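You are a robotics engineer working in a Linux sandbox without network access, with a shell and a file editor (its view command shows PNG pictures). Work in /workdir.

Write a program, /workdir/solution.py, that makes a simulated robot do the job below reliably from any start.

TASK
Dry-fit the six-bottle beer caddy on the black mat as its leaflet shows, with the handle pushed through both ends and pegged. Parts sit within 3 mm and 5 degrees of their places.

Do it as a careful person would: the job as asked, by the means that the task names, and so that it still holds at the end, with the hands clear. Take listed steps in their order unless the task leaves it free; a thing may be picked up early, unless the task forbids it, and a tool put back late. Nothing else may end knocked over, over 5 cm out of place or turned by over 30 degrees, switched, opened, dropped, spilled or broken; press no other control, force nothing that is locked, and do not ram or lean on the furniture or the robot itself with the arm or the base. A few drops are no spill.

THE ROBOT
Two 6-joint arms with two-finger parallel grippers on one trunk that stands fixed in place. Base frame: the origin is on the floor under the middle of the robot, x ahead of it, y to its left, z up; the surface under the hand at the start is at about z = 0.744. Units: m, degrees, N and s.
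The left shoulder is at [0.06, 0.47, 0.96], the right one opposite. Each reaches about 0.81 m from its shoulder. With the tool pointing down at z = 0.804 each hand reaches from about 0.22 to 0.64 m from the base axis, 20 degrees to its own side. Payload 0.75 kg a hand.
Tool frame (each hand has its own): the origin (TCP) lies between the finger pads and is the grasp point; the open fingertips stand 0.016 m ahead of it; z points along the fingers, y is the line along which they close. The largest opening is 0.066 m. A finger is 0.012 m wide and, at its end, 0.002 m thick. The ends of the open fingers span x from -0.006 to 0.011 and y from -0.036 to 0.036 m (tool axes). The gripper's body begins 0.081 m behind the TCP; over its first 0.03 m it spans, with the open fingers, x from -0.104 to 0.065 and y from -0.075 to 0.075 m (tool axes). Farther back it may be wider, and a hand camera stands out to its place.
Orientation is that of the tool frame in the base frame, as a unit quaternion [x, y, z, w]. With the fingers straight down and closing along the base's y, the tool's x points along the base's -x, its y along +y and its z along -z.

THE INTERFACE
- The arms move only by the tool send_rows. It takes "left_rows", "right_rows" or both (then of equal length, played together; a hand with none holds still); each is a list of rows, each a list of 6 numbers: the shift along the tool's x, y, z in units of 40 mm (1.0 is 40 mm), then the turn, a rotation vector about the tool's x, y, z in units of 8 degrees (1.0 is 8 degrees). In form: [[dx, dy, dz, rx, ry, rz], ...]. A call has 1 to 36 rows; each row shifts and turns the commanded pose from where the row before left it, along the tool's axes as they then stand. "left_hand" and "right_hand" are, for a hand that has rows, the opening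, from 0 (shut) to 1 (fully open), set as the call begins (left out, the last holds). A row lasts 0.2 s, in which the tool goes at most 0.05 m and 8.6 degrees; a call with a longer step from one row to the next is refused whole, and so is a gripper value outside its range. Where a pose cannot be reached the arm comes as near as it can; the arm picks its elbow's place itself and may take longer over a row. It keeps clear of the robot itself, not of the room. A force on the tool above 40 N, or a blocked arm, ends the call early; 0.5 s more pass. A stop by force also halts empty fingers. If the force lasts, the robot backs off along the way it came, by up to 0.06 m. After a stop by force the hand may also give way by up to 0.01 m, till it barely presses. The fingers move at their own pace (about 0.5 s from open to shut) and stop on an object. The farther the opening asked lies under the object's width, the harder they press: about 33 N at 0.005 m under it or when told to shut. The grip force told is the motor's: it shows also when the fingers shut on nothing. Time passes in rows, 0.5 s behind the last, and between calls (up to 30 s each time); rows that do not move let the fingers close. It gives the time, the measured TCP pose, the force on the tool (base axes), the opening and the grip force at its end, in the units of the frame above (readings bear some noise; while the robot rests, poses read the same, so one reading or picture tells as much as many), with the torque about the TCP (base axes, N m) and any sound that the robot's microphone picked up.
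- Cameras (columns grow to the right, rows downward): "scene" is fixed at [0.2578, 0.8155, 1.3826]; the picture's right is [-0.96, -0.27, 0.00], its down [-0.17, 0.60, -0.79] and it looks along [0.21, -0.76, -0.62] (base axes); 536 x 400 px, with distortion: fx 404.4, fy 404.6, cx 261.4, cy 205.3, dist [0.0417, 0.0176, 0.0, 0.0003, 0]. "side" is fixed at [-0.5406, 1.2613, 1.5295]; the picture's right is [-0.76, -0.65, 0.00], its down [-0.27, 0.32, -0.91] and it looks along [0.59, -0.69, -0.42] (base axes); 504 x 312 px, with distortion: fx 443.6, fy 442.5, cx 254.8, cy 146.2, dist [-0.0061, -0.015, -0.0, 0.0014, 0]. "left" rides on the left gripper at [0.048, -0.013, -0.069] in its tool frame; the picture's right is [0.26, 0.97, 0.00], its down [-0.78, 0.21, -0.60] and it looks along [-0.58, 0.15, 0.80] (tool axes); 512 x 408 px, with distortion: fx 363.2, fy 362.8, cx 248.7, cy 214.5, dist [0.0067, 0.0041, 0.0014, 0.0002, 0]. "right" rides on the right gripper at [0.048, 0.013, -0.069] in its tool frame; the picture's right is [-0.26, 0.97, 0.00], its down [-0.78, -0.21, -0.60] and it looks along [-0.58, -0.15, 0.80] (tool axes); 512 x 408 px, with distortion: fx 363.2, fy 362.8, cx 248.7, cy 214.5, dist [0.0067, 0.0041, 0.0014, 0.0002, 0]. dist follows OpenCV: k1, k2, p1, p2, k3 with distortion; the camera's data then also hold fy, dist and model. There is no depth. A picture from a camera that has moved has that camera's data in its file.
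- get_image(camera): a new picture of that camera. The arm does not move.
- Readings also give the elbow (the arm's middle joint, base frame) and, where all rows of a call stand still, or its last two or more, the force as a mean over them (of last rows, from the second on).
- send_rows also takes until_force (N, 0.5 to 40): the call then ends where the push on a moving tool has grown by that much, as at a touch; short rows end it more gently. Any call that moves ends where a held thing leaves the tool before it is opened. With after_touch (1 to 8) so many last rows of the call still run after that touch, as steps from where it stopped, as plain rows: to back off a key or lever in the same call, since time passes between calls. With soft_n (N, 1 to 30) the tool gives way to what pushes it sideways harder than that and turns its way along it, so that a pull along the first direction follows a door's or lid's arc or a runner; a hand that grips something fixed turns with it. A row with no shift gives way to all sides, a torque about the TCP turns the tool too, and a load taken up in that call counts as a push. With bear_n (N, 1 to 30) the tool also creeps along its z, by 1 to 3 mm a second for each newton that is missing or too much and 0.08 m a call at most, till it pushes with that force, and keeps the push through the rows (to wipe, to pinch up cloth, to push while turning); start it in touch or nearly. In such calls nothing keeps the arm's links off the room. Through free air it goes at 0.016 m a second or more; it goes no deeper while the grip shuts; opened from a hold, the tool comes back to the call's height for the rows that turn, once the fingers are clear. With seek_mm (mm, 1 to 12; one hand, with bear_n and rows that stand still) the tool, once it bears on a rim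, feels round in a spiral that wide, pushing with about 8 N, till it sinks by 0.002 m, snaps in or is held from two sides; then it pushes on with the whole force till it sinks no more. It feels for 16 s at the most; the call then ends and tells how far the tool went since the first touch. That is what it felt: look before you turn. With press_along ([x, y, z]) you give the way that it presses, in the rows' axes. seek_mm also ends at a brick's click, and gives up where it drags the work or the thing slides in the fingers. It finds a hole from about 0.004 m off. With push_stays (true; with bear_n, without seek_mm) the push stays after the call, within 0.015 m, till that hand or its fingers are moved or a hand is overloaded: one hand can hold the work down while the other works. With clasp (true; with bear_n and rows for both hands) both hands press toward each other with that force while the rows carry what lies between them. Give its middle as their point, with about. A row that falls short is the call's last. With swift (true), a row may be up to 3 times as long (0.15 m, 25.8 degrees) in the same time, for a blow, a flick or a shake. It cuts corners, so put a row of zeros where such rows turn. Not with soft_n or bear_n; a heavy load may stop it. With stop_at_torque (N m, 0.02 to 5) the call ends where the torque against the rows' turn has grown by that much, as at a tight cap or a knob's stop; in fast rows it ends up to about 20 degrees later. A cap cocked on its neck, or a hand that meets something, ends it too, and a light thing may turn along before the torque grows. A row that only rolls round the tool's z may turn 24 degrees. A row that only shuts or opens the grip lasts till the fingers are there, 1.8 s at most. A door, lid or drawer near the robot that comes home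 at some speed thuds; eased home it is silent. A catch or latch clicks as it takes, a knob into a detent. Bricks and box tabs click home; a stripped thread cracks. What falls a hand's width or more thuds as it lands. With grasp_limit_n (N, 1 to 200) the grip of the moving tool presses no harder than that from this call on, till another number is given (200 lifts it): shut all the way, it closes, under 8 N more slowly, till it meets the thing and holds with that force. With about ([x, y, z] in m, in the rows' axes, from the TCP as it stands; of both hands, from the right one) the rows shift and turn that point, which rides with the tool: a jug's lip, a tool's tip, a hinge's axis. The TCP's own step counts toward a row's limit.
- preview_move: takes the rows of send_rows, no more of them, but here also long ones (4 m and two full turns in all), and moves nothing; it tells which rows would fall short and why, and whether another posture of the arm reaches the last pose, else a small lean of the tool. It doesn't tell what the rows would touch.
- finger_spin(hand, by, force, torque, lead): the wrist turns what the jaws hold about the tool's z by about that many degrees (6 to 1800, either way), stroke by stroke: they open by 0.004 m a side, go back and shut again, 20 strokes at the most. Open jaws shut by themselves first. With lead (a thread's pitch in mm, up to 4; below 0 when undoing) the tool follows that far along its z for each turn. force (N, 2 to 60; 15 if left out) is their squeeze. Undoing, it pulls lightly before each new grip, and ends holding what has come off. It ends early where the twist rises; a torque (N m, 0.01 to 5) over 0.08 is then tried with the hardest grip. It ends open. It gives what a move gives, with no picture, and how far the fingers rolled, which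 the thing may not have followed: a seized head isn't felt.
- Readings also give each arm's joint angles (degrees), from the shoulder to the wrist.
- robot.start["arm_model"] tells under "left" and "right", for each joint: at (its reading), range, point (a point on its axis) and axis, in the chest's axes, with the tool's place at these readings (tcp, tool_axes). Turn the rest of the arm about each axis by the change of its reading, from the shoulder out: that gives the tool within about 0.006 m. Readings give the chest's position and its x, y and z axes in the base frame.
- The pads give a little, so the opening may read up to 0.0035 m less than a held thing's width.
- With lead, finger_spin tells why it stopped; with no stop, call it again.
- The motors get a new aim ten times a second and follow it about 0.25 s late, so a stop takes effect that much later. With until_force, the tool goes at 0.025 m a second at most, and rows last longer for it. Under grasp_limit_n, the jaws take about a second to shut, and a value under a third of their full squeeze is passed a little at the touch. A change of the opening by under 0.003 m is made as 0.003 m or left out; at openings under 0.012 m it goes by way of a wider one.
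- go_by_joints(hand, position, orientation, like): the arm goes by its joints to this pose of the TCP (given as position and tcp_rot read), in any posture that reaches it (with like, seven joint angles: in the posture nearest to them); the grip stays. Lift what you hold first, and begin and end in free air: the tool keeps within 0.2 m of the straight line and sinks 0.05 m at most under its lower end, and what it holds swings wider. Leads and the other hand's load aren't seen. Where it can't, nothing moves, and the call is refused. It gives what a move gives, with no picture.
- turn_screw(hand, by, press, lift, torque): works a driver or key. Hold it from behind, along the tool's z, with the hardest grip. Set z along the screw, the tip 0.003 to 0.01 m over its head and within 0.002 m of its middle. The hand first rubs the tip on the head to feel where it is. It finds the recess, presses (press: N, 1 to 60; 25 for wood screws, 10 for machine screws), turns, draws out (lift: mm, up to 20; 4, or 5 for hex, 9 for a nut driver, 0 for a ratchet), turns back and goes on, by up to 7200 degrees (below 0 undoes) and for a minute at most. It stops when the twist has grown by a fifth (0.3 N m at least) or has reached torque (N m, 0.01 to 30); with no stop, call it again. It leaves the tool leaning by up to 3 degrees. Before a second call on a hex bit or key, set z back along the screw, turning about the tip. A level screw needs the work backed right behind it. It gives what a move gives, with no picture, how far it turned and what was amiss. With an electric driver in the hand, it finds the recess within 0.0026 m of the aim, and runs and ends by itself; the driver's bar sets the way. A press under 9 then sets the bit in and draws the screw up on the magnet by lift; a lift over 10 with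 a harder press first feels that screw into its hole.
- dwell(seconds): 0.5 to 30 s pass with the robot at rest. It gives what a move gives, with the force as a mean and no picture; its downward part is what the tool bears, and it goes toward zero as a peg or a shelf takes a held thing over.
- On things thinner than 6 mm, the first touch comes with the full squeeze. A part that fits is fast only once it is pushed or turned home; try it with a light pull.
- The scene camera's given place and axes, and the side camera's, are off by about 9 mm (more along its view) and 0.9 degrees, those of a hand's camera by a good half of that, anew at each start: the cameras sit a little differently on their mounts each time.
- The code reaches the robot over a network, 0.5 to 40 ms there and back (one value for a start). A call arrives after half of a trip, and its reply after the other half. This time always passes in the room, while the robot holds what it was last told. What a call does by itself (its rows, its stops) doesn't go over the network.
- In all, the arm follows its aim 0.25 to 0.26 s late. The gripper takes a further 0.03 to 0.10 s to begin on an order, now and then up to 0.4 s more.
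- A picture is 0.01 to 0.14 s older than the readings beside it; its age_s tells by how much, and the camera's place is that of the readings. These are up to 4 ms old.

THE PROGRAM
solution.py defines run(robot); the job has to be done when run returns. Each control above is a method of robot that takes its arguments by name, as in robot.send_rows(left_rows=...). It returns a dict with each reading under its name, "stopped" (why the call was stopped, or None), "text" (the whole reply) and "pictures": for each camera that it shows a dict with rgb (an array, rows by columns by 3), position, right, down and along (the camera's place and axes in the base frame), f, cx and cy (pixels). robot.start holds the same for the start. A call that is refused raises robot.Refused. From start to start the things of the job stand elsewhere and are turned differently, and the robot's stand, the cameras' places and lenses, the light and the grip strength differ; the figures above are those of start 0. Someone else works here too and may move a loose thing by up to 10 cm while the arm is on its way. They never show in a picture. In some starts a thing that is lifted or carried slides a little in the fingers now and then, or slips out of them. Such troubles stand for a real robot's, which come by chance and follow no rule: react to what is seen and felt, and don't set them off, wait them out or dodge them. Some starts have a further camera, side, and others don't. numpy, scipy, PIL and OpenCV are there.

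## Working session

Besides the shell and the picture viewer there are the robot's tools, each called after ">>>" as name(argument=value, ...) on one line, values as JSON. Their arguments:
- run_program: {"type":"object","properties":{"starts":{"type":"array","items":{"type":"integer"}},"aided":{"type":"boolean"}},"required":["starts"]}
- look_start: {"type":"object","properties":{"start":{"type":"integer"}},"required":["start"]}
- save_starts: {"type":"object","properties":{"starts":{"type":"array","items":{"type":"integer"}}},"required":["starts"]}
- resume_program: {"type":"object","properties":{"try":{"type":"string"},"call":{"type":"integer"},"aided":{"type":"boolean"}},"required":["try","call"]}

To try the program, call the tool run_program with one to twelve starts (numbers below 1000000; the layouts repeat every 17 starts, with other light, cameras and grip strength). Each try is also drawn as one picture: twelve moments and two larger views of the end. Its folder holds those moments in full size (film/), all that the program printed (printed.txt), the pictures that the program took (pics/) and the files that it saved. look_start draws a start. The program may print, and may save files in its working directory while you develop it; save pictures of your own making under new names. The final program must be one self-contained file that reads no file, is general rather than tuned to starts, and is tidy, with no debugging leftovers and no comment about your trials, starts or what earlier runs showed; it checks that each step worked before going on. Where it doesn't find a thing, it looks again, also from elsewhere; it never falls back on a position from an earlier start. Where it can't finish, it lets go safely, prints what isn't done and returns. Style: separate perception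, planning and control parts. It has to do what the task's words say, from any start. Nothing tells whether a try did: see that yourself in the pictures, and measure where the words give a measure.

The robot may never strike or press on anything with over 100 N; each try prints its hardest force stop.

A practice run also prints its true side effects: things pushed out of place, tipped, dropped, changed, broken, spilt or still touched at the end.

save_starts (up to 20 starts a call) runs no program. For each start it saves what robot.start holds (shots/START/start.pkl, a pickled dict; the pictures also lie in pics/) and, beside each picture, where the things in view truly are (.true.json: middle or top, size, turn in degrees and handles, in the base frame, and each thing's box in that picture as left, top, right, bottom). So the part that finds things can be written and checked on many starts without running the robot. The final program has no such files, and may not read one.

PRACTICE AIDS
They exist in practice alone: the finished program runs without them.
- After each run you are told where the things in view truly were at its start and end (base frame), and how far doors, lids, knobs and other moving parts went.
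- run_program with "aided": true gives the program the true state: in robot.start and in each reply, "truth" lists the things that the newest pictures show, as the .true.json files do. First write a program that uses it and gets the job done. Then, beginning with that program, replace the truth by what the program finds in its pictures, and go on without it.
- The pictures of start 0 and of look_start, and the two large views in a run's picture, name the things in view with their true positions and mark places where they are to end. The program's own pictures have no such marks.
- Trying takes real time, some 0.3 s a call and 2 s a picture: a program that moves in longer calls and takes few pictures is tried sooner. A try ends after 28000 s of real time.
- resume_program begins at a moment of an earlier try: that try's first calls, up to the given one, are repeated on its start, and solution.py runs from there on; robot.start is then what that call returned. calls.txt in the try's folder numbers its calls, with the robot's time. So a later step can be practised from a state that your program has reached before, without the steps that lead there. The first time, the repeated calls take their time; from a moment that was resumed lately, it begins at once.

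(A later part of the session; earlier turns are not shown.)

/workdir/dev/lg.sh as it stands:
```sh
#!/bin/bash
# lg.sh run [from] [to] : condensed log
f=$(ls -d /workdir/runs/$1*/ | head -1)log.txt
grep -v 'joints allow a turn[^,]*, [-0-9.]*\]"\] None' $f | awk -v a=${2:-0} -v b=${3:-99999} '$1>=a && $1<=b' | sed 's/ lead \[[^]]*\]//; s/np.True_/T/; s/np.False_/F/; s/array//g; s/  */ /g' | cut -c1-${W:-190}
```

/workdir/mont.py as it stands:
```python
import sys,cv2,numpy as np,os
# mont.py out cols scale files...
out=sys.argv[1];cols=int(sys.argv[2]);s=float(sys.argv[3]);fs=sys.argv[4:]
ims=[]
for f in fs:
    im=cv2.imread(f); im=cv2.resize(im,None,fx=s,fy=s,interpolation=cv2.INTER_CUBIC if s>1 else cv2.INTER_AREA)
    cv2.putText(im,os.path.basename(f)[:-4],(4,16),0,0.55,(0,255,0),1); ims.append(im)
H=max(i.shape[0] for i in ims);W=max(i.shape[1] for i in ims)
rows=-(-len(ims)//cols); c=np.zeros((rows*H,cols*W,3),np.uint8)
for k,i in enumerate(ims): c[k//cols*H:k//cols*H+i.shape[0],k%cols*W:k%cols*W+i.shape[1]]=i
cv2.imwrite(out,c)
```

```bash
cd /workdir; W=200 dev/lg.sh 064_start221 66 79 | head -50; ls runs/064_start221/ov | sed -n 30,60p | tr '\n' ' '; cat src/e_track.py
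```

```text
 67 221 glide -> right err [-1.2 -0.4 2.4] 0.4 F [-11. -11. 5.] w 11.5
 68 222 look -> left floor0 1091/0.52! end_panel0 1421/0.60 short_divider0 114/0.51 top_rail0 409/0.50 | inhand [-0.7 0.2 -0.5 0.5 -0.2 0.9]
 68 222 remainder -> 2.3 of 7.0 astray 2.8 off [ 0.7 -2.5 2.1 -0.9 -0.7 0.1]
 68 222 stroke -> True
 68 222 stroke 
 69 223 glide -> right err [ 0.9 -0.9 -1.8] 0.3 F [ 10. 14. -10.] w 11.5
 70 224 glide -> right err [ 0.5 -1. 2.1] 0.2 F [1. 1. 3.] w 11.5
 71 225 look -> left floor0 1076/0.56 end_panel0 1436/0.58 top_rail0 410/0.56 | inhand [-0.8 0.2 -0.5 0.2 0.1 1.3]
 71 225 remainder -> 2.3 of 4.0 astray 2.2 off [ 0. -2.1 2.3 -0.2 0.1 0.1]
 71 225 stroke -> True
 72 226 grip -> right F [ 0. -0. 3.] w 40.3
 73 226 glide -> right err [-0.4 1.2 -2.4] 0.1 F [ 9. 12. -8.] w 40.3
 74 227 look -> left floor0 1073/0.56 end_panel0 1484/0.57 top_rail0 409/0.60
 74 227 fit -> (([ 0.1, -0.8, 0.1, -0.3, 0.1, -0.3]), 'floor', ([-1.1, -0.2, 0.6, 0. , 0.1, -3.5]))
 74 227 adopt -> ('end_panel0', T, ([ 0.1, -0.8, 0.1, -0.3, 0.1, -0.3]))
 74 227 CHECKPOINT 3 end panel 74
 74 228 plan -> [('right', 0.2), ('left', 1.0)]
 74 228 take end_panel1 right c[ 0. 0. 190.] tilt 30 head -0 q[ 12. 4. 110. -10. 37. 18.] cost 0.2
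 76 231 travel -> 4 corners q[ 14. -8. 109. -9. 50. 17.] right err [-1.4 -0.4 -1.8] 0.4 F [0. 1. 6.] w 65.9
 77 232 look -> right end_panel1 990/0.48
 78 232 glide -> right err [-0.5 -0.9 0.3] 0.3 F [-1. -0. 4.] w 40.0
 79 234 regain -> ('end_panel1', False)
 79 234 look -> right end_panel1 1601/0.51!
0090_left.jpg 0090_regain.jpg 0091_regain.jpg 0091_right.jpg 0096_left.jpg 0096_regain.jpg 0097_right.jpg 0101_left.jpg 0101_regain.jpg 0102_right.jpg 0106_left.jpg 0106_regain.jpg 0107_right.jpg 0110_left.jpg 0110_regain.jpg 0111_right.jpg 0116_left.jpg 0116_regain.jpg 0117_right.jpg 0121_left.jpg 0121_regain.jpg 0122_right.jpg 0126_left.jpg 0126_regain.jpg 0127_right.jpg 0132_left.jpg 0132_regain.jpg 0133_right.jpg 0136_left.jpg 0136_regain.jpg 0137_regain.jpg 

# ---------------------------------------------------------------- perception: matching edges

class Evidence:
    """How much edge (pixels) of a body a picture should show, and which share of it is there beyond chance.

    Both are given for all edges, and then for those that tell the body's place along each of its axes."""

    def __init__(self, amount=np.zeros(4), found=np.zeros(4)):
        self.amount, self.found = amount, found
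        self.support = found / np.maximum(amount, 1e-6)

    def __add__(self, other):
        return Evidence(self.amount + other.amount, self.found + other.found)

    @property
    def margin(self):
        return self.found - 0.25 * self.amount

    @property
    def votes(self):
        """What it adds to the trust in the body."""
        return np.r_[self.margin[0] / 30, (self.found[1:] - 0.15 * self.amount[1:]) / 10]

    @property
    def against(self):
        return self.votes.min() < -0.4


class Sighting:
    """One picture, set against what the world is believed to be."""

    def __init__(self, world, name, picture):
        self.world, self.belief, self.picture, self.name = world, world.belief, picture, name
        self.camera = world.cameras[name]
        self.rng = np.random.default_rng(0)
        self.play = {body: self.belief.cov[body.slot, body.slot].copy() for body in world.bodies}
        self.evidence, self.refound = {}, []

    def solids(self):
        """What can be seen: (frame, shape, pose) of the bodies and the fingers, and the boxes of the arms."""
        solids = [(body, body.shape, body.pose) for body in self.world.present()]
        screens = [PEEPHOLE.at(body.pose) for body in self.world.present() if body.kind is PANEL]
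        for hand in self.world.hands.values():
            solids += [(hand, shape, pose) for shape, pose in hand.fingers()]
            if hand is not self.camera.parent:
                screens.append(hand.boxes())
            else:
                screens += [roots.at(hand.pose @ shift(y=side * hand.opening / 2)) for side, roots in FINGER_ROOTS.items()]
        return solids, Boxes.join(screens)

    def stretches(self, frames, firm=None, spacing=12, margin=3):
        """The visible edges of some frames, with how each error moves their pixels.

        Firm edges are those that the body's own play leaves in place; firm=None takes all."""
        lens, picture, eye = self.camera.lens, self.picture, self.camera.pose
        picture.set_lens(lens.value)
        solids, screens = self.solids()
        wanted = [k for k, solid in enumerate(solids) if solid[0] in frames]
        seen = Stretches(picture, eye, [solid[1:] for solid in solids], wanted, screens, spacing, margin)
        pull = picture.flow(local(eye, seen.point)) @ eye[:3, :3].T
        pull = np.concatenate([pull, np.cross(seen.point[:, None], pull)], 2)
        flow, own = np.zeros((len(pull), 2, len(self.belief.cov))), self.camera.motion()
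        still, axis = np.ones(len(pull), bool), np.ones((len(pull), 4))
        for k in np.unique(seen.owner):
            body, mine = solids[k][0], seen.owner == k
            flow[mine] = pull[mine] @ (body.motion() - own)
            rows = np.einsum("ni,nij->nj", seen.normal[mine], pull[mine]) @ adjoint(body.pose)
            axis[mine, 1:] = unit(rows[:, :3]) ** 2
            if body in self.play and body.root is not body:
                still[mine] = np.sum(rows @ self.play[body] * rows, 1) < 2.0 ** 2
        flow[:, :, lens.slot] = np.dstack([seen.pixel - picture.centre, np.tile(np.eye(2), (len(pull), 1, 1))])
        seen.add(flow=flow, rows=np.einsum("ni,nij->nj", seen.normal, flow), firm=still, axis=axis,
                 plainness=np.array([solid[1].plainness for solid in solids])[seen.owner],
                 edge=seen.edge + 1000 * seen.owner, owner=np.array([frames.index(solids[k][0]) for k in seen.owner], int))
        if firm is not None:
            seen.keep(still == firm)
        return seen

    def worth(self, seen, trust=1.0):
        """The weight of each stretch: those of one edge share its bias."""
        trust = trust * np.minimum(seen.length / 10, 1) * np.where(seen.crowded(), 0.15, 1)
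        _, edge = np.unique(seen.edge, return_inverse=True)
        scale = self.picture.focal[0] / norm(seen.point - self.camera.pose[:3, 3])
        bias = (0.3 if self.name in HANDS else 1.5) ** 2 + (0.2 * MM * scale) ** 2
        return trust / (0.4 ** 2 + bias * np.bincount(edge, trust)[edge] / 2)

    def search(self, frames, firm, start, blur):
        """The correction that lays the edges best on those of the picture; None if there is no need to search."""
        seen = self.stretches(frames, None if firm else firm, spacing=20, margin=-25 if blur > 3 else 0)
        seen.keep(self.rng.permutation(len(seen))[:260])
        leading = seen.firm | (not firm)
        if leading.sum() < 2:
            return None
        used = np.flatnonzero(np.any(seen.flow != 0, (0, 1)))
        values, vectors = np.linalg.eigh(self.belief.cov[np.ix_(used, used)])
        whiten = vectors[:, values > 1e-14] / np.sqrt(values[values > 1e-14])
        root = self.belief.cov[:, used] @ whiten
        moves, across = seen.flow.reshape(-1, len(root)) @ root, seen.rows[leading] @ root
        squares, modes = np.linalg.eigh(2 * across.T @ across / len(across))
        count = min(np.sum(squares > 1.0), 7)
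        if count == 0:
            return None
        sizes, modes = np.sqrt(squares[-count:]), modes.T[-count:]
        now, moves = modes @ whiten.T @ start[used], (modes @ moves.T).astype(np.float32)
        layers = self.picture.edges.layers(seen.normal)
        weights, pixels = (seen.length / np.where(leading, 20, 30)).astype(np.float32), seen.pixel.astype(np.float32)

        def score(steps):
            shifted = pixels + (steps.astype(np.float32) @ moves).reshape(len(steps), -1, 2)
            return self.picture.edges.near(shifted, layers, blur) @ weights - 0.15 * np.sum((steps + now) ** 2, 1)

        width = np.ones(count) * 1.3 if blur > 3 else np.minimum(1.2, 3 / sizes)
        number = int(np.clip(150 * np.prod(np.maximum(width * sizes / blur, 1)), 600, 20000))
        steps = self.rng.normal(size=(number, count)) * width * self.rng.uniform(0.3, 1.2, (number, 1))
        for jitter in (1.2, 0.8, 0.5, 0.3):
            best = steps[np.argsort(-score(steps))[:50]]
            noise = self.rng.normal(size=(1000, count)) * np.minimum(jitter * blur / sizes, 0.4)
            steps = np.vstack([best, np.repeat(best, 20, 0) + noise])
        return start + root @ (steps[np.argmax(score(steps))] @ modes)

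    def solve(self, seen, start, sigma):
        """The correction that fits the stretches to the steps that lie about sigma from them."""
        likely = seen.strength * np.exp(-0.5 * ((seen.offset - seen.moved[:, None]) / sigma) ** 2)
        total = likely.sum(1)
        misses = np.sum(likely * seen.offset, 1) / np.maximum(total, 1e-9)
        seen.add(weight=self.worth(seen, total / (total + 0.08)) / max(sigma, 1) ** 2)
        used, _, gain = self.belief.gain(seen.rows, seen.weight)
        step = gain @ (seen.rows[:, used].T @ (seen.weight * (misses + seen.rows @ start)))
        seen.add(moved=seen.rows @ (step - start))
        return step

    def probe(self, frames, firm=None):
        """The stretches, with the colour steps that lie across them."""
        seen = self.stretches(frames, firm)
        offset, strength = self.picture.steps(seen.pixel, seen.normal, seen.length, 8)
        seen.add(offset=offset, strength=strength, moved=np.zeros(len(seen)))
        return seen

    @staticmethod
    def weigh(seen, count):
        """The evidence for each of the frames."""
        near = np.abs(seen.offset - seen.moved[:, None])
        hit = np.max(seen.strength * np.exp(-0.5 * (near / 1.0) ** 2), 1, initial=0)
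        chance = np.sum(seen.strength * ((near > 2.5) & (near < 8)), 1) * 0.2
        amounts = [seen.axis.T * seen.length * (seen.owner == k) for k in range(count)]
        return [Evidence(amount @ seen.plainness, amount @ (hit - chance)) for amount in amounts]

    def lay(self, frames, firm=None):
        """Fits the frames' edges to the picture, and keeps the result as far as the picture bears it out."""
        saved, step = self.belief.save(), np.zeros(len(self.belief.cov))

        def move_to(new):
            self.belief.restore(saved)
            self.belief.correct(new)
            return new

        searched = False
        for blur in (4, 2.5):
            found = self.search(frames, firm, step, blur)
            if found is not None:
                step, searched = move_to(found), True
        for sigmas in ((2.5, 2, 1.5), (1.5, 1.1, 0.9)):
            seen, start = self.probe(frames, firm), step
            if len(seen) < 2:
                move_to(0 * step)
                return False
            for sigma in sigmas:
                step = self.solve(seen, start, sigma)
            move_to(step)
        for k, evidence in enumerate(self.weigh(seen, len(frames))):
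            doubted = evidence.margin < (np.array([10, 5, 5, 5]) if searched and len(frames) == 1 else -3)
            seen.keep((seen.owner != k) | np.all(seen.axis[:, doubted] < 0.3, 1))
        if len(seen) < 2 or sum(self.weigh(seen, len(frames)), Evidence()).margin[0] < (10 if searched else 0):
            move_to(0 * step)
            return False
        move_to(self.solve(seen, start, 0.8))
        self.belief.cov = self.belief.narrowed(seen.rows, seen.weight)
        return True

    def absorb(self):
        """Takes the picture in. While it matches poorly, other ways to lay the edges are tried."""
        saved, tries = self.belief.save(), []
        for _ in range(3):
            self.belief.restore(saved)
            self.lay_all()
            total = self.total(self.evidence)
            tries.append((total.margin[0], self.belief.save()))
            if total.support[0] > (0.4 if self.name in HANDS else 0.3):
                return
        self.belief.restore(max(tries, key=lambda each: each[0])[1])
        self.assess()

    def lay_all(self):
        """Lays the edges that stand firmly together, and the loose ones body by body, the plainest first."""
        bodies = self.world.present()
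        seen = self.stretches(bodies, spacing=25, margin=-10)
        firm, loose = (np.bincount(seen.owner, seen.length * mask, len(bodies)) for mask in (seen.firm, ~seen.firm))
        groups = [(amount / 2, [body], False) for body, amount in zip(bodies, loose)]
        for root in {body.root: None for body in bodies}:
            family = [k for k, body in enumerate(bodies) if (body.root is root and firm[k] > 0) or body.parent is root]
            groups.append((firm[family].sum(), [bodies[k] for k in family], True))
        for amount, frames, still in sorted(groups, key=lambda group: -group[0]):
            if amount > 10:
                self.lay(frames, still)
        self.assess()

    def assess(self):
        bodies = self.world.present()
        self.evidence = dict(zip(bodies, self.weigh(self.probe(bodies), len(bodies))))
        to_bench = inv(self.world.bench.pose)
        carried = [body.boxes.grown(1.5 * MM) for body in bodies if isinstance(body.parent, Hand)]
        self.eye, self.screens = to_bench @ self.camera.pose, Boxes.join([self.arms(), *carried]).at(to_bench)

    def arms(self):
        fingers = [shape.boxes.at(pose) for hand in self.world.hands.values() for shape, pose in hand.fingers()]
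        return Boxes.join([self.solids()[1], *fingers]).grown(1.5 * MM)

    def total(self, bodies):
        return sum((self.evidence[body] for body in bodies), Evidence())

    def refind(self, body, share, sunk=0.0):
        """Looks for a body, and for what is fitted to it, within a share of its play, and so far down between the pads."""
        frames, held, (play, at) = self.world.family(body), isinstance(body.parent, Hand), body.play()
        saved, last, before, overall = self.belief.save(), body.pose, self.total(frames), self.total(self.evidence)
        body.value = inv(body.parent.pose) @ moved(last, sunk * (at[2, 1] * at[:3, 1] - EZ))
        body.disturb(play * share, at)
        if self.lay(frames) and self.world.possible(body, 4 * MM):
            self.assess()
            after = self.total(frames)
            gain = min(after.margin[0] - max(before.margin[0], 0), self.total(self.evidence).margin[0] - overall.margin[0])
            unproven = held and body.may_slide and abs(gap(last, body.pose)[0]) > 3.5 * MM and after.votes[1] < 1.2
            if after.support[0] > (0.27 if after.votes[1] > 2 else 0.35) and not (after.against or unproven) and gain > 15:
                self.refound.append(body)
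                return True
        self.belief.restore(saved)
        self.assess()
        return False

    def regain(self, body):
        """Looks for a body that is not at its last place: very near first, and last where a held board would slide down to."""
        held = isinstance(body.parent, Hand)
        near = [(0.35 if held else 0.15, 0)] * (body.place is None)
        lower = [(0.8, 18 * MM), (0.8, 34 * MM)] * (held and body.kind in BOARDS)
        return any(self.refind(body, *search) for search in [*near, (1, 0), *lower])

    def slide(self, body):
        """Shifts a long part along its length if the picture shows that it ends elsewhere."""
        clue = Clue(self.picture, self.camera.pose, self.arms(), [each for each in self.world.present() if each is not body])
        shifts = np.arange(-100, 101, 2) * MM
        steps = frame(place=np.outer(shifts, EX))
        scores = clue.score(Marks(body.shape.edges, body.shape.soft, 1200), body.pose @ steps, 2.5)
        lying = body.parent is self.world.bench and body.value[2, 3] < 0.15  # only what lies about can have gone far
        odds = 100 * (shifts / (40 * MM)) ** 2 * (not lying)
        best = np.argmax(scores - odds)
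        if scores[best] - min(odds[best], 10) < max(scores[49:52].max(), 0) + 25:
            return
        saved, before = self.belief.save(), self.evidence[body]
        body.value = body.value @ steps[best]
        body.disturb(spread((5, 0.5, 0.5), 0.3))
        self.lay([body])
        self.assess()
        after = self.evidence[body]
        if after.support[0] > 0.3 and after.votes[:2].sum() > before.votes[:2].sum() + 1 and not after.against:
            self.refound.append(body)
        else:
            self.belief.restore(saved)
            self.assess()

    def bore_vote(self, handle, quarters):
        """1 if one of these faces of the handle shows a dark spot where a bore would be, less than 0 if it plainly shows none."""
        eye, rings = self.camera.pose, np.array([np.c_[circle(0, 0, radius, 12), np.zeros(12)] for radius in (2.2 * MM, 6.8 * MM)])
        spots = frame(place=[np.array([end * BORE + x, y, 9]) * MM for end in (1, -1) for x in range(-5, 6) for y in (-1, 0, 1)])
        spots = (inv(eye) @ handle.pose @ frame(rx(np.array(quarters) * 90 * DEG))[:, None] @ spots).reshape(-1, 4, 4)
        places, points = spots[:, :3, 3], np.array([apply(spot, rings) for spot in spots])
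        sizes = -9 * MM * self.picture.focal[0] * np.sum(places * spots[:, :3, 2], 1) / norm(places) ** 2
        points = points[(sizes > 3.2) & (places[:, 2] > 0.03) & self.picture.inside(self.picture.project(points)).all((1, 2))]
        if not len(points):
            return 0
        screens = Boxes.join([self.arms(), *[body.boxes for body in self.world.present() if body is not handle]])
        shown = np.isinf(screens.entry(eye[:3, 3], apply(eye, points).reshape(-1, 3))).reshape(len(points), -1).all(1)
        light = np.log(self.picture.sample(self.picture.project(points)).sum(-1) + 20)
        darkness = np.max(shown * (np.percentile(light[:, 1], 25, 1) - np.percentile(light[:, 0], 60, 1)))
        return 1 if darkness > 0.4 else -0.4 * (darkness < 0.15 and shown.sum() > 30 and self.evidence[handle].votes[1] > 0)

    def regain_parts(self, recent):
        free = [part for part in self.evidence if part.kind and (part.place is None or part.kind in (PANEL, LONG, PEG) or part is recent)]
        for part in sorted(free, key=lambda each: self.evidence[each].margin[0]):
            if self.evidence[part].against:
                self.regain(part)
        return self.total(self.evidence).margin[0]

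    def review(self, recent=None):
        """Looks again for the parts that can shift, or for the whole caddy, if the picture speaks against them."""
        caddy, saved = self.total(self.world.family(self.world.floor)), self.belief.save()
        margin = self.regain_parts(recent)
        if caddy.margin[0] < 0.08 * caddy.amount[0] - 10:
            unmoved = self.belief.save()
            self.belief.restore(saved)
            self.assess()
            if not self.regain(self.world.floor) or self.regain_parts(recent) < margin + 30:
                self.belief.restore(unmoved)
                self.assess()
        for body in self.evidence:
            if body.may_slide and (body is recent or body.place is not None):
                self.slide(body)
            if body.kind is HANDLE and body.place is None and self.evidence[body].support[0] > 0.3:
                body.bored = np.clip(body.bored + self.bore_vote(body, (0, 2)) - self.bore_vote(body, (1, 3)), -2, 2)
        for body, evidence in self.evidence.items():
            body.trust = np.full(2, 0.5) if body in self.refound else np.clip(body.trust + evidence.votes[:2], -1, 3)
```

```bash
cd /workdir; python3 mont.py v/a.png 2 1.3 runs/064_start221/ov/0085_left.jpg runs/064_start221/ov/0086_right.jpg runs/064_start221/ov/0079_right.jpg runs/064_start221/ov/0090_left.jpg; sed -n 1,140p src/m_work.py
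```

```text
# ---------------------------------------------------------------- control: taking, handing over and fitting a part

class Handling:
    """Brings one part into one place."""

    SLIDE = spread((0.7, 0.2, 0.7), (0.4, 1.2, 0.4))  # how a part may shift between the pads when it is pushed

    def __init__(self, crew, part):
        self.crew, self.world, self.part, self.planner = crew, crew.world, part, Planner(crew.world, part)
        self.allowance = np.zeros(3)  # every other time, a stroke that has strayed is repeated so far to the other side

    @property
    def pads(self):
        return self.part.parent.pose @ frame(place=PAD)

    @property
    def held(self):
        return isinstance(self.part.parent, Hand)

    def look(self, hand):
        return self.crew.look(hand.name, self.part)

    def way_off(self, hand, grip, width):
        """A straight way of the fingers off the part, as tool poses in its axes, and how wide they can open on it."""
        pose, others = self.part.pose, [Space.arm_of(self.world.other(hand), margin=0)]
        lines, _ = self.planner.exits(self.planner.space(hand, width, others), (pose @ grip)[None], grip[None], Planner.GRACE)
        tools = np.array([pose @ grip, *lines[0]])
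        widths = width + np.array([0, 6, 12, 20]) * MM
        room = np.array([(self.planner.space(hand, each, others).clearance(hand.linkage.joints(tools), 8 * MM).min(),
                          hand.linkage.hand(each + SPARE).at(tools).clearance(self.part.boxes, 3 * MM).min()) for each in widths])
        return inv(pose) @ lines[0], widths[np.all(room >= room[0] - 0.5 * MM, 1)][-1] + SPARE

    def approach(self, hold):
        """Brings the open hand before the part and looks. Gives the way in, or None if the part is not where that led."""
        part, hand = self.part, hold.hand
        line, opening = self.way_off(hand, hold.grip, hold.width)
        aim = part.pose @ hold.grip
        q = hand.linkage.joints(part.pose @ line[-1])
        wide = self.crew.space(hand, FULL_OPEN, []).clearance(q) > 15 * MM
        self.crew.go(hand, q, FULL_OPEN if wide else opening, np.array([aim, part.pose @ line[1]]))
        part.trust = np.minimum(part.trust, 0.5)
        self.look(hand)
        if part.trust[0] < 0.5 or part.sureness < 0:
            raise Trouble(f"the {part.kind.name} is not where it was")
        space = self.planner.space(hand, hold.width)
        free = space.reach(part.pose @ np.array([hold.grip, *line]), MM)[1] > -2 * Planner.GRACE
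        return (line, opening) if free and norm(gap(aim, part.pose @ hold.grip) / spread(20, 15)) < 1 else None

    def take(self, hold):
        """Shuts a hand on the part, wherever that rests or is held. Tells whether the plan still held."""
        part, hand, drive = self.part, hold.hand, self.crew.drives[hold.hand]
        way = self.approach(hold)
        if way is None:
            return False
        line, opening = way
        tools = part.pose @ line
        try:
            drive.glide(tools[-2::-1], 12 * MM, opening)
            at = part.pose @ hold.grip @ frame(place=PAD)
            if Question(self.world, part, (hand, at, spread(1.0, 1.5))).doubt() > 1:
                self.look(hand)
            drive.glide([part.pose @ hold.grip], 5 * MM)
            drive.settle(part.pose @ hold.grip, at, spread((1.5, 1.5, 1), 1.5), 3)
            drive.clasp(hold.fitting.squeeze if hold.fitting else FULL_SQUEEZE)
            if not max(hold.width - 4.5 * MM, EMPTY) < hand.opening < hold.width + 2.5 * MM:
                raise Trouble(f"the fingers missed the {part.kind.name}")
        except Trouble:
            part.trust[:] = 0
            drive.grip(opening)
            drive.glide(tools[1:], 12 * MM)
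            raise
        if part.parent is self.world.bench:
            part.rest = part.value
        part.attach(hand)
        part.disturb(spread((0.5, 4, 0.5), (3, 0.7, 3)), self.pads)
        misses = gap(np.eye(4), inv(self.pads) @ hand.pose @ inv(hold.grip) @ inv(part.pose) @ self.pads)
        part.constrain(hand, self.pads, misses, spread((np.inf, 0.4, np.inf), (1, np.inf, 1)))
        return True

    def pick(self, hold):
        if self.take(hold) and not self.planner.begun:
            poses = hold.way[-2::-1] @ inv(hold.way[-1]) @ self.part.pose
            if self.part.boxes.clearance(CADDY.at(self.world.floor.pose), 0) < 0:
                self.withdraw(poses)
            else:
                self.move(poses, 10 * MM)
            self.part.disturb(self.SLIDE, self.pads)

    def carry(self, pose, further=()):
        hand = self.part.parent
        self.crew.go(hand, hand.linkage.joints(pose @ inv(self.part.value)), further=[each @ inv(self.part.value) for each in further])

    def leave(self, hand, width):
        """Opens the fingers and draws them off the part. If they are wedged in a gap, they are first lifted out of that."""
        drive, (line, opening) = self.crew.drives[hand], self.way_off(hand, inv(self.part.pose) @ hand.pose, width)
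        start = hand.pose
        for again in (True, True, True, True, False):
            drive.grip(opening)
            if hand.opening > opening - 2 * MM:
                break
            drive.grip(hand.opening - 3.2 * MM)
            if self.held or not again:
                break
            drive.glide([moved(hand.pose, 4 * MM * EZ)], 2 * MM, free=False)
        drive.glide(moved(self.part.pose @ line[:3], max(hand.pose[2, 3] - start[2, 3], 0) * EZ), 12 * MM)

    def hand_over(self, giver, taker):
        self.carry(taker.pose, [taker.pose])
        if self.take(taker):
            self.leave(giver.hand, giver.width)
            self.part.disturb(self.SLIDE, self.pads)

    def release(self):
        """Leaves the part loose where it is; it may tip a little."""
        hand = self.part.parent
        self.part.attach(self.world.bench)
        self.leave(hand, hand.opening + 2 * MM)
        self.part.trust[:] = 0
        self.part.disturb(spread((1.5, 1, 2), (1, 3.5, 1.5)))

    def lay_down(self, pose):
        self.carry(moved(pose, 0.06 * EZ))
        self.move([moved(pose, -2 * MM * EZ)], 5 * MM, free=False)
        self.release()

    def put_down(self):
        if self.part.kind is HANDLE and threaded(self.world):
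            return self.release()
        hand = self.part.parent
        cost, pose = self.planner.resting_place(Hold(hand, inv(self.part.value), hand.opening + 2 * MM))
        if not np.isfinite(cost):
            raise NoWay(f"there is no room to put the {self.part.kind.name} down")
        return self.lay_down(pose)

    def move(self, poses, pace, free=True):
        self.crew.drives[self.part.parent].glide(np.array(poses) @ inv(self.part.value), pace, free=free)
        self.swivel()
```

View /workdir/v/a.png

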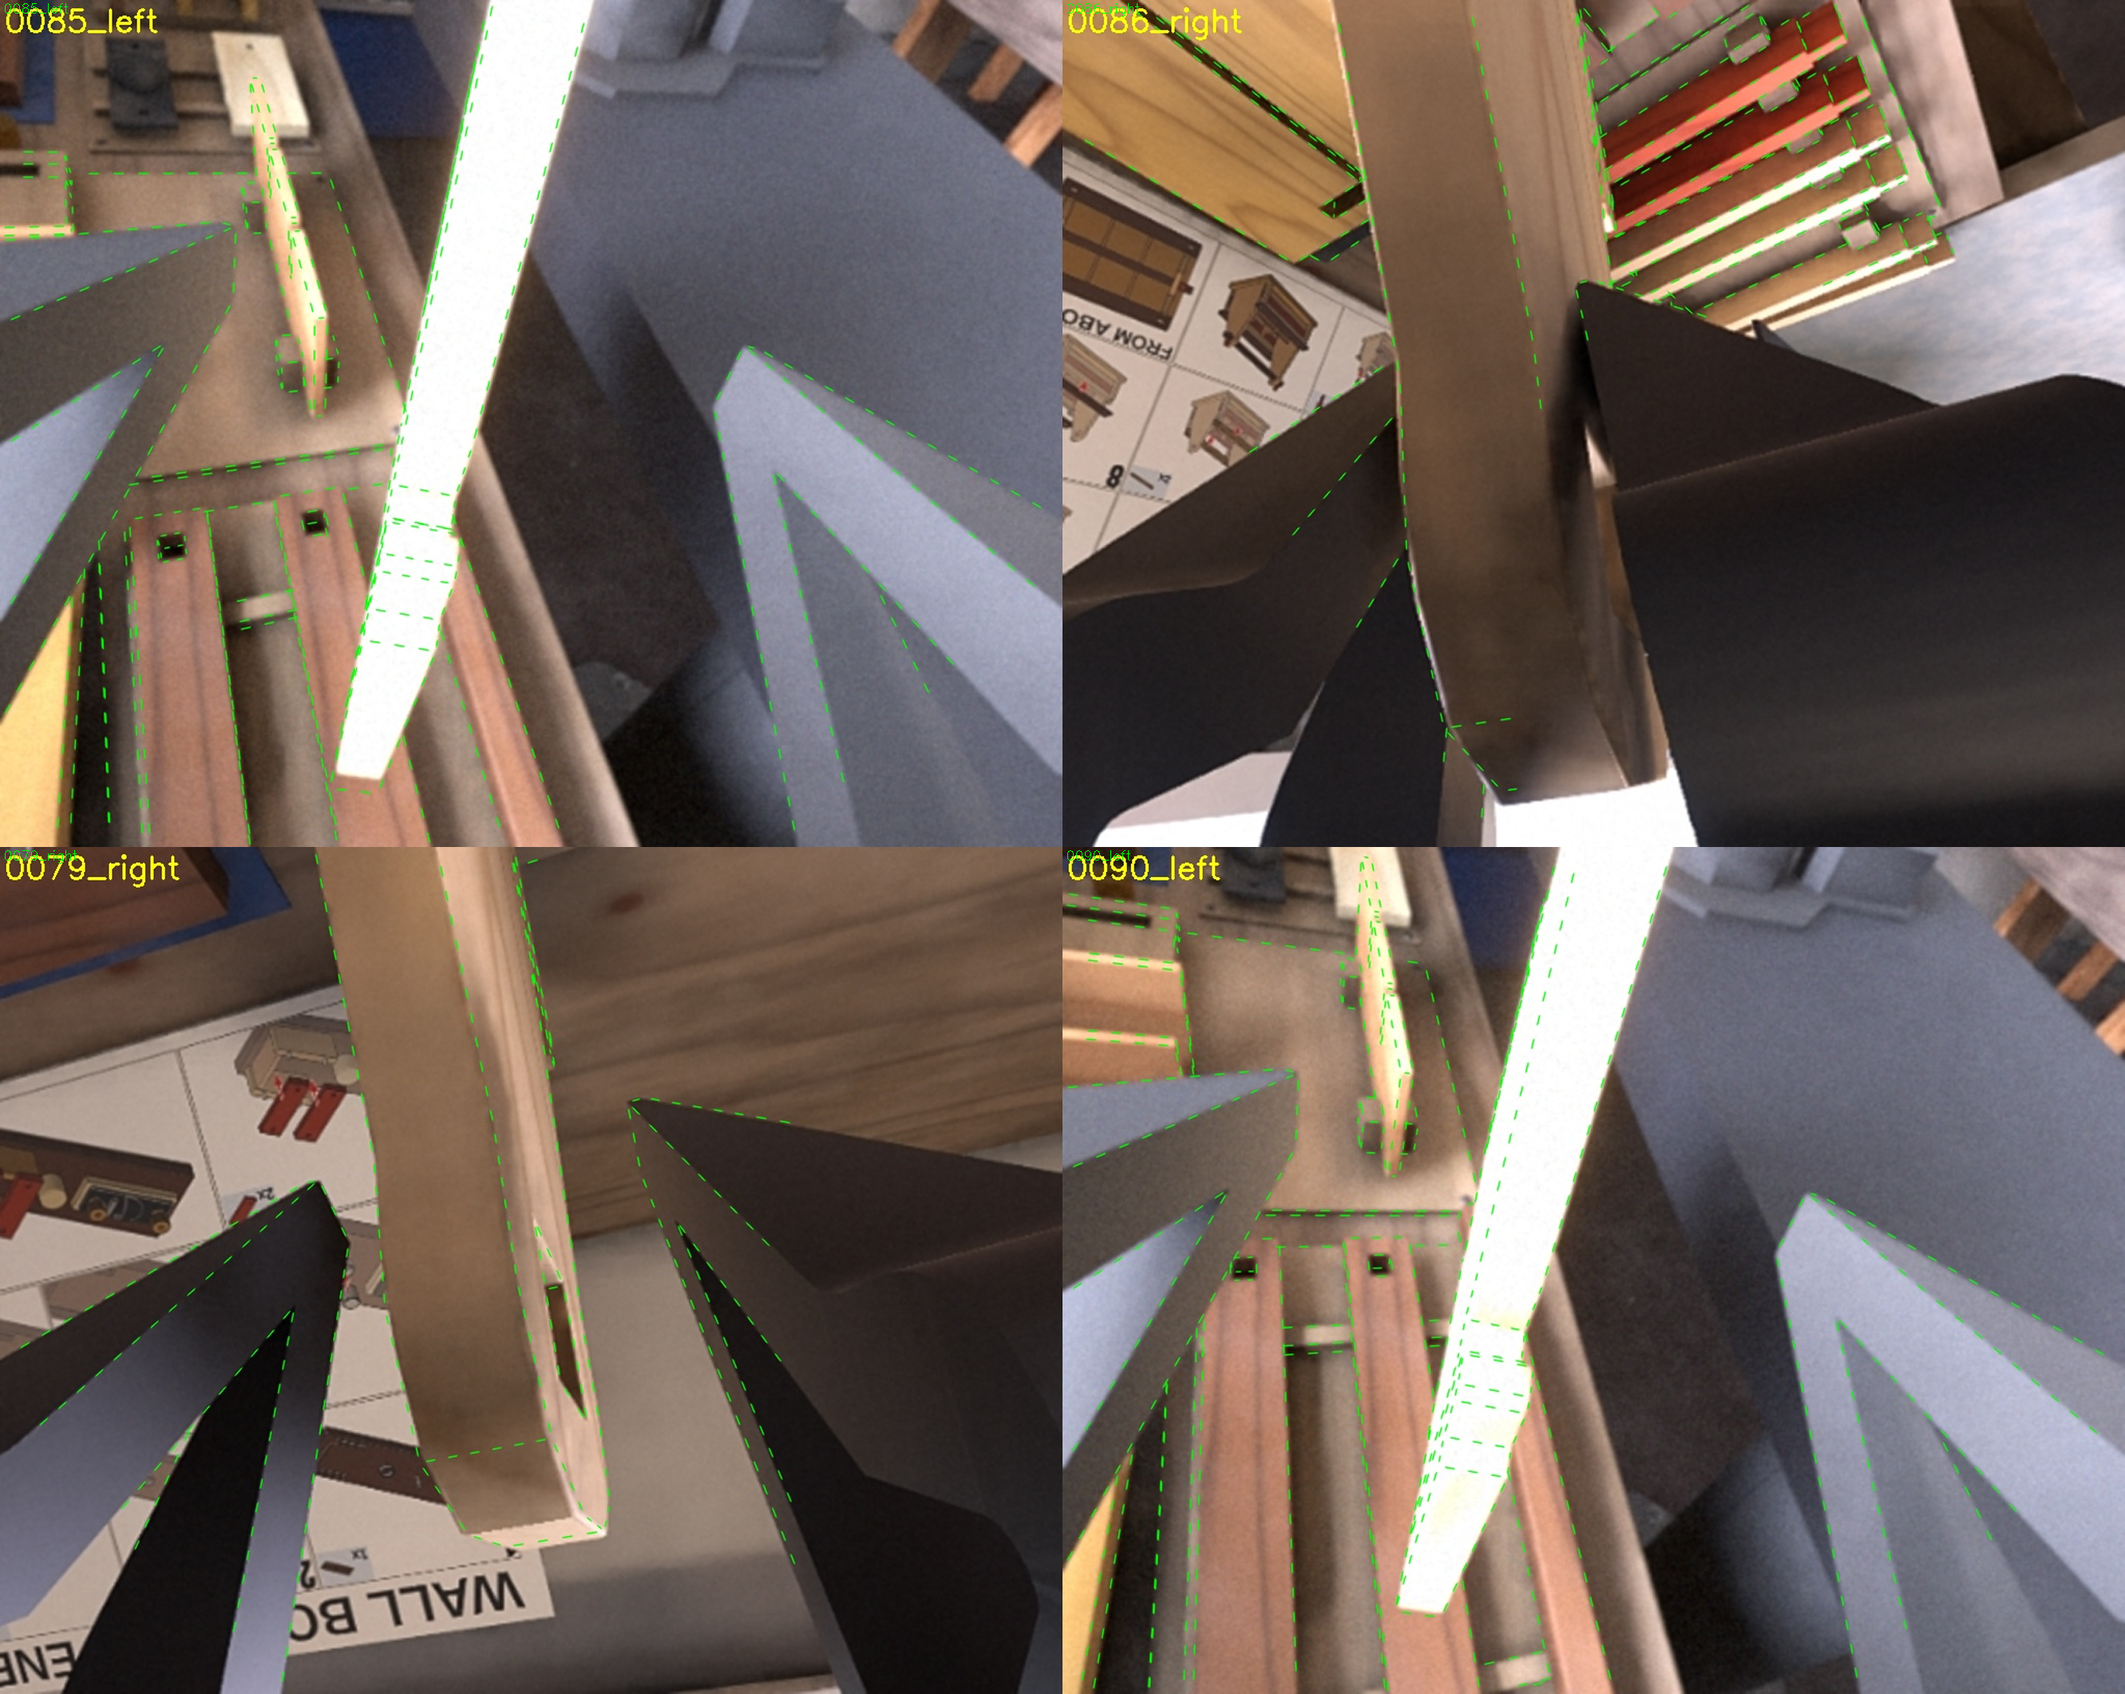

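```bash
cd /workdir; cat src/c_view.py; grep -n "sureness" -r src | head; grep -n "plainness" -r src | head -20
```

```text
# ---------------------------------------------------------------- perception: one picture

class Picture:
    """A camera picture with its lens, and what can be measured in it."""

    def __init__(self, data):
        self.rgb = np.asarray(data["rgb"])
        self.size = np.array(self.rgb.shape[1::-1])
        self.given = np.array([[data["f"], data.get("fy", data["f"])], [data["cx"], data["cy"]]], float)
        self.focal, self.centre = self.given
        self.dist = np.array(data.get("dist", np.zeros(5)), float)
        axes = np.c_[data["right"], data["down"], data["along"]]
        self.told = frame(Rotation.from_matrix(axes).as_matrix(), data["position"])

    def blurred(self, sigma):
        return cv2.GaussianBlur(self.rgb.astype(np.float32), (0, 0), sigma)

    @cached_property
    def smooth(self):
        return self.blurred(0.6)

    def shed(self):
        """Frees the bulk of what has been worked out."""
        vars(self).pop("smooth", None)
        self.edges.maps.clear()

    def set_lens(self, errors):
        self.focal, self.centre = self.given[0] * (1 + errors[0]), self.given[1] + errors[1:]

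    def project(self, points):
        """Pixels of points given in the camera's axes."""
        xy = np.clip(points[..., :2] / np.maximum(points[..., 2:], 1e-3), -2, 2)
        x, y = xy[..., 0], xy[..., 1]
        k1, k2, p1, p2, k3 = self.dist
        r2 = x * x + y * y
        radial = 1 + np.minimum(r2, 1.2) * (k1 + np.minimum(r2, 1.2) * (k2 + np.minimum(r2, 1.2) * k3))
        u = x * radial + 2 * p1 * x * y + p2 * (r2 + 2 * x * x)
        v = y * radial + p1 * (r2 + 2 * y * y) + 2 * p2 * x * y
        return np.stack([u, v], -1) * self.focal + self.centre

    def rays(self, pixels):
        """Directions, in the camera's axes, in which pixels look."""
        ray = np.concatenate([(pixels - self.centre) / self.focal, np.ones_like(pixels[..., :1])], -1)
        for _ in range(4):
            ray[..., :2] += (pixels - self.project(ray)) / self.focal
        return ray

    def inside(self, pixels, margin=3):
        return np.all((pixels >= margin) & (pixels <= self.size - 1 - margin), -1)

    def flow(self, points):
        """How pixels move with points (camera's axes): n x 2 x 3."""
        out = np.zeros((len(points), 2, 3))
        out[:, 0, 0] = out[:, 1, 1] = 1
        out[:, :, 2] = -points[:, :2] / points[:, 2:]
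        return out * self.focal[:, None] / points[:, 2, None, None]

    def sample(self, pixels):
        flat = pixels.reshape(-1, 2).astype(np.float32)
        flat = np.vstack([flat, np.zeros((-len(flat) % 256 + 256, 2), np.float32)]).reshape(-1, 256, 2)
        out = cv2.remap(self.smooth, flat, None, cv2.INTER_LINEAR, borderMode=cv2.BORDER_REPLICATE)
        out = out.reshape(flat.shape[0] * 256, -1)
        return out[:pixels.size // 2].reshape(*pixels.shape[:-1], out.shape[1])

    def steps(self, pixels, normals, lengths, reach):
        """Colour steps across short stretches of edge: offsets (n x k) and how telling each is."""
        across = np.arange(-reach - 2, reach + 2.01, 0.5)
        along = np.linspace(-0.4, 0.4, 7)[:, None] * lengths[:, None, None]
        tangents = normals[:, ::-1] * [1, -1]
        grid = (pixels[:, None, None] + along[..., None] * tangents[:, None, None]
                + across[:, None] * normals[:, None, None])
        colour = self.sample(grid).mean(1)
        rise = norm(colour[:, 2:] - colour[:, :-2])
        strength = rise / (12 + 0.25 * norm(colour[:, 1:-1]))
        a, b, c = rise[:, :-2], rise[:, 1:-1], rise[:, 2:]
        peak = np.where((b > a) & (b >= c), strength[:, 1:-1], 0)
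        offset = across[2:-2] + 0.25 * (a - c) / np.minimum(a - 2 * b + c, -1e-6)
        best = np.argsort(-peak, 1)[:, :max(3, int(reach * 0.7))]
        peak = np.take_along_axis(peak, best, 1)
        return np.take_along_axis(offset, best, 1), peak ** 2 / (peak ** 2 + 0.1 ** 2)

    @cached_property
    def edges(self):
        image = self.blurred(0.9)
        gx, gy = (cv2.Sobel(image, -1, *d, scale=0.125) for d in ((1, 0), (0, 1)))
        xx, yy, xy = (cv2.GaussianBlur(np.sum(g, 2), (0, 0), 0.8) for g in (gx * gx, gy * gy, gx * gy))
        angle = 0.5 * np.arctan2(2 * xy, xx - yy)
        rise = np.sqrt(np.hypot(xx - yy, 2 * xy))
        pixels = np.dstack(np.meshgrid(*[np.arange(n, dtype=np.float32) for n in self.size]))
        step = np.dstack([np.cos(angle), np.sin(angle)])
        ridge = np.all([rise >= cv2.remap(rise, pixels + s * step, None, cv2.INTER_LINEAR) for s in (1, -1)], 0)
        strength = rise / (12 + 0.25 * norm(image))
        return Edges(ridge * strength ** 2 / (strength ** 2 + 0.09 ** 2), angle)

    @cached_property
    def redness(self):
        """From -1 to 1: whether a pixel has the red of the painted parts."""
        red, green, blue = np.moveaxis(np.log(self.blurred(0.6) + 4), 2, 0)
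        return np.clip((red - 1.5 * green + 0.5 * blue - 0.43) / 0.12, -1, 1)


class Edges:
    """The thin edges of a picture: their strength, and the direction of their normal."""

    TURNS, GRAIN = 8, 40

    def __init__(self, strength, angle):
        self.strength, self.angle, self.maps = strength, angle, {}

    def layers(self, normals):
        return np.round(np.arctan2(normals[..., 1], normals[..., 0]) * self.TURNS / np.pi).astype(np.int32) % self.TURNS

    def near(self, pixels, layers, blur):
        """How much more edge of a direction lies near each pixel than is usual there; nought outside the picture."""
        if blur not in self.maps:
            self.maps[blur] = np.array([self.layer(k * np.pi / self.TURNS, blur) for k in range(self.TURNS)])
        maps = self.maps[blur]
        u = np.clip(pixels[..., 0] + 1.5, 0, maps.shape[2] - 1).astype(np.int32)
        v = np.clip(pixels[..., 1] + 1.5, 0, maps.shape[1] - 1).astype(np.int32)
        return maps.ravel()[(layers * maps.shape[1] + v) * maps.shape[2] + u].astype(np.float32) / self.GRAIN

    def layer(self, angle, blur):
        along = self.strength * np.exp((np.cos(2 * (self.angle - angle)) - 1) * 7)
        near = cv2.GaussianBlur(along.astype(np.float32), (0, 0), blur) * blur * 2.3
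        near = near / (0.7 + 0.3 * near)
        return np.pad(np.clip(np.round((near - 0.7 * cv2.blur(near, (41, 41))) * self.GRAIN), -127, 127).astype(np.int8), 1)


class Stretches:
    """The short stretches of edge that solids show to a camera."""

    def __init__(self, picture, camera, solids, wanted, screens, spacing=12, margin=3):
        """solids: (shape, pose) pairs; wanted: whose edges to take; screens: boxes that also hide things."""
        eye = camera[:3, 3]
        parts = [self.cut(picture, camera, index, *solids[index], spacing, margin) for index in wanted]
        self.owner, self.edge, self.point, self.pixel, self.normal, self.length, lift = (
            np.concatenate(column) for column in zip(*parts))
        probe = self.point + lift * 0.15 * MM
        back = unit(eye - probe)
        clear = np.isinf(screens.entry(eye, probe + back * 2 * MM))
        for index, (shape, pose) in enumerate(solids):
            rows = np.flatnonzero(clear & (norm(np.cross(back, apply(pose, shape.middle) - eye)) < shape.radius))
            if len(rows):
                ends = probe[rows] + back[rows] * np.where(self.owner[rows] == index, 0.4 * MM, 2 * MM)[:, None]
                clear[rows] = np.isinf(shape.entry(local(pose, eye), local(pose, ends)))
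        self.keep(clear)

    @staticmethod
    def cut(picture, camera, index, shape, pose, spacing, margin):
        to_camera = inv(camera) @ pose
        sight = unit(local(pose, camera[:3, 3]) - shape.edges[:, :2].mean(1))
        facing = np.einsum("ij,ikj->ik", sight, shape.edges[:, 2:]) > 0
        outline = facing[:, 0] != facing[:, 1]
        edge = np.flatnonzero(np.where(shape.soft, outline, facing.any(1)))
        a, b = (apply(to_camera, shape.edges[edge, k]) for k in (0, 1))
        front = np.maximum(a[:, 2], b[:, 2]) > 0.03
        edge, a, b = edge[front], a[front], b[front]
        cut = np.clip((0.02 - a[:, 2]) / np.where(a[:, 2] == b[:, 2], 1e-9, b[:, 2] - a[:, 2]), 0, 1)
        s0, s1 = np.where(a[:, 2] < 0.02, cut, 0), np.where(b[:, 2] < 0.02, cut, 1)
        p0, p1 = a + s0[:, None] * (b - a), a + s1[:, None] * (b - a)
        span = norm(p1[:, :2] / p1[:, 2:] - p0[:, :2] / p0[:, 2:]) * picture.focal[0]
        count = np.where(span > 3.5, np.ceil(span / spacing), 0).astype(int)
        row = np.repeat(np.arange(len(edge)), count)
        even = (np.arange(len(row)) - np.repeat(np.cumsum(count) - count, count) + 0.5) / count[row]
        true = even * p0[row, 2] / (even * p0[row, 2] + (1 - even) * p1[row, 2])
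        point = p0[row] + true[:, None] * (p1 - p0)[row]
        pixel = picture.project(point)
        tangent = unit(picture.project(point + 1e-4 * unit(b - a)[row]) - pixel)
        ok = picture.inside(pixel, margin)
        row, edge = row[ok], edge[row[ok]]
        lift = unit(shape.edges[edge, 2] + shape.edges[edge, 3]) @ pose[:3, :3].T
        return (np.full(len(row), index), edge, apply(camera, point[ok]), pixel[ok],
                tangent[ok, ::-1] * [1, -1], span[row] / count[row], lift)

    def __len__(self):
        return len(self.pixel)

    def add(self, **columns):
        vars(self).update(columns)

    def keep(self, mask):
        self.add(**{name: column[mask] for name, column in vars(self).items()})

    def crowded(self, within=2.5):
        """Marks stretches that run so close beside another that the picture merges them."""
        pairs = cKDTree(self.pixel).query_pairs(7, output_type="ndarray")
        i, j = pairs.T
        apart = np.abs(np.sum((self.pixel[j] - self.pixel[i]) * self.normal[i], 1))
        close = ((np.abs(np.sum(self.normal[i] * self.normal[j], 1)) > 0.96) & (apart < within) & (apart > 0.6))
        out = np.zeros(len(self.pixel), bool)
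        out[pairs[close].ravel()] = True
        return out
src/m_work.py:45:        if part.trust[0] < 0.5 or part.sureness < 0:
src/m_work.py:198:                    if part.sureness < 1:
src/m_work.py:200:                if part.sureness >= 1:
src/m_work.py:220:        if self.part.sureness < 1 or self.question(fitting, stage).doubt() > 1.7:
src/d_belief.py:155:    def sureness(self):
src/l_crew.py:92:        while not part.lost and abs(part.sureness) < 1 and len(used) < 3:
src/l_crew.py:96:        if part.trust[0] < 1 or part.sureness < 0:
src/e_track.py:75:                 plainness=np.array([solid[1].plainness for solid in solids])[seen.owner],
src/e_track.py:148:        return [Evidence(amount @ seen.plainness, amount @ (hit - chance)) for amount in amounts]
src/f_find.py:141:        return ([clue.eye[:3, 3] for clue, score, amount in weighed if score > max(0.22 * amount * part.shape.plainness, enough)],
src/b_shape.py:190:        self.plainness = 0.7 if rounded else 1.0  # how much of its outline a picture can be expected to show
```

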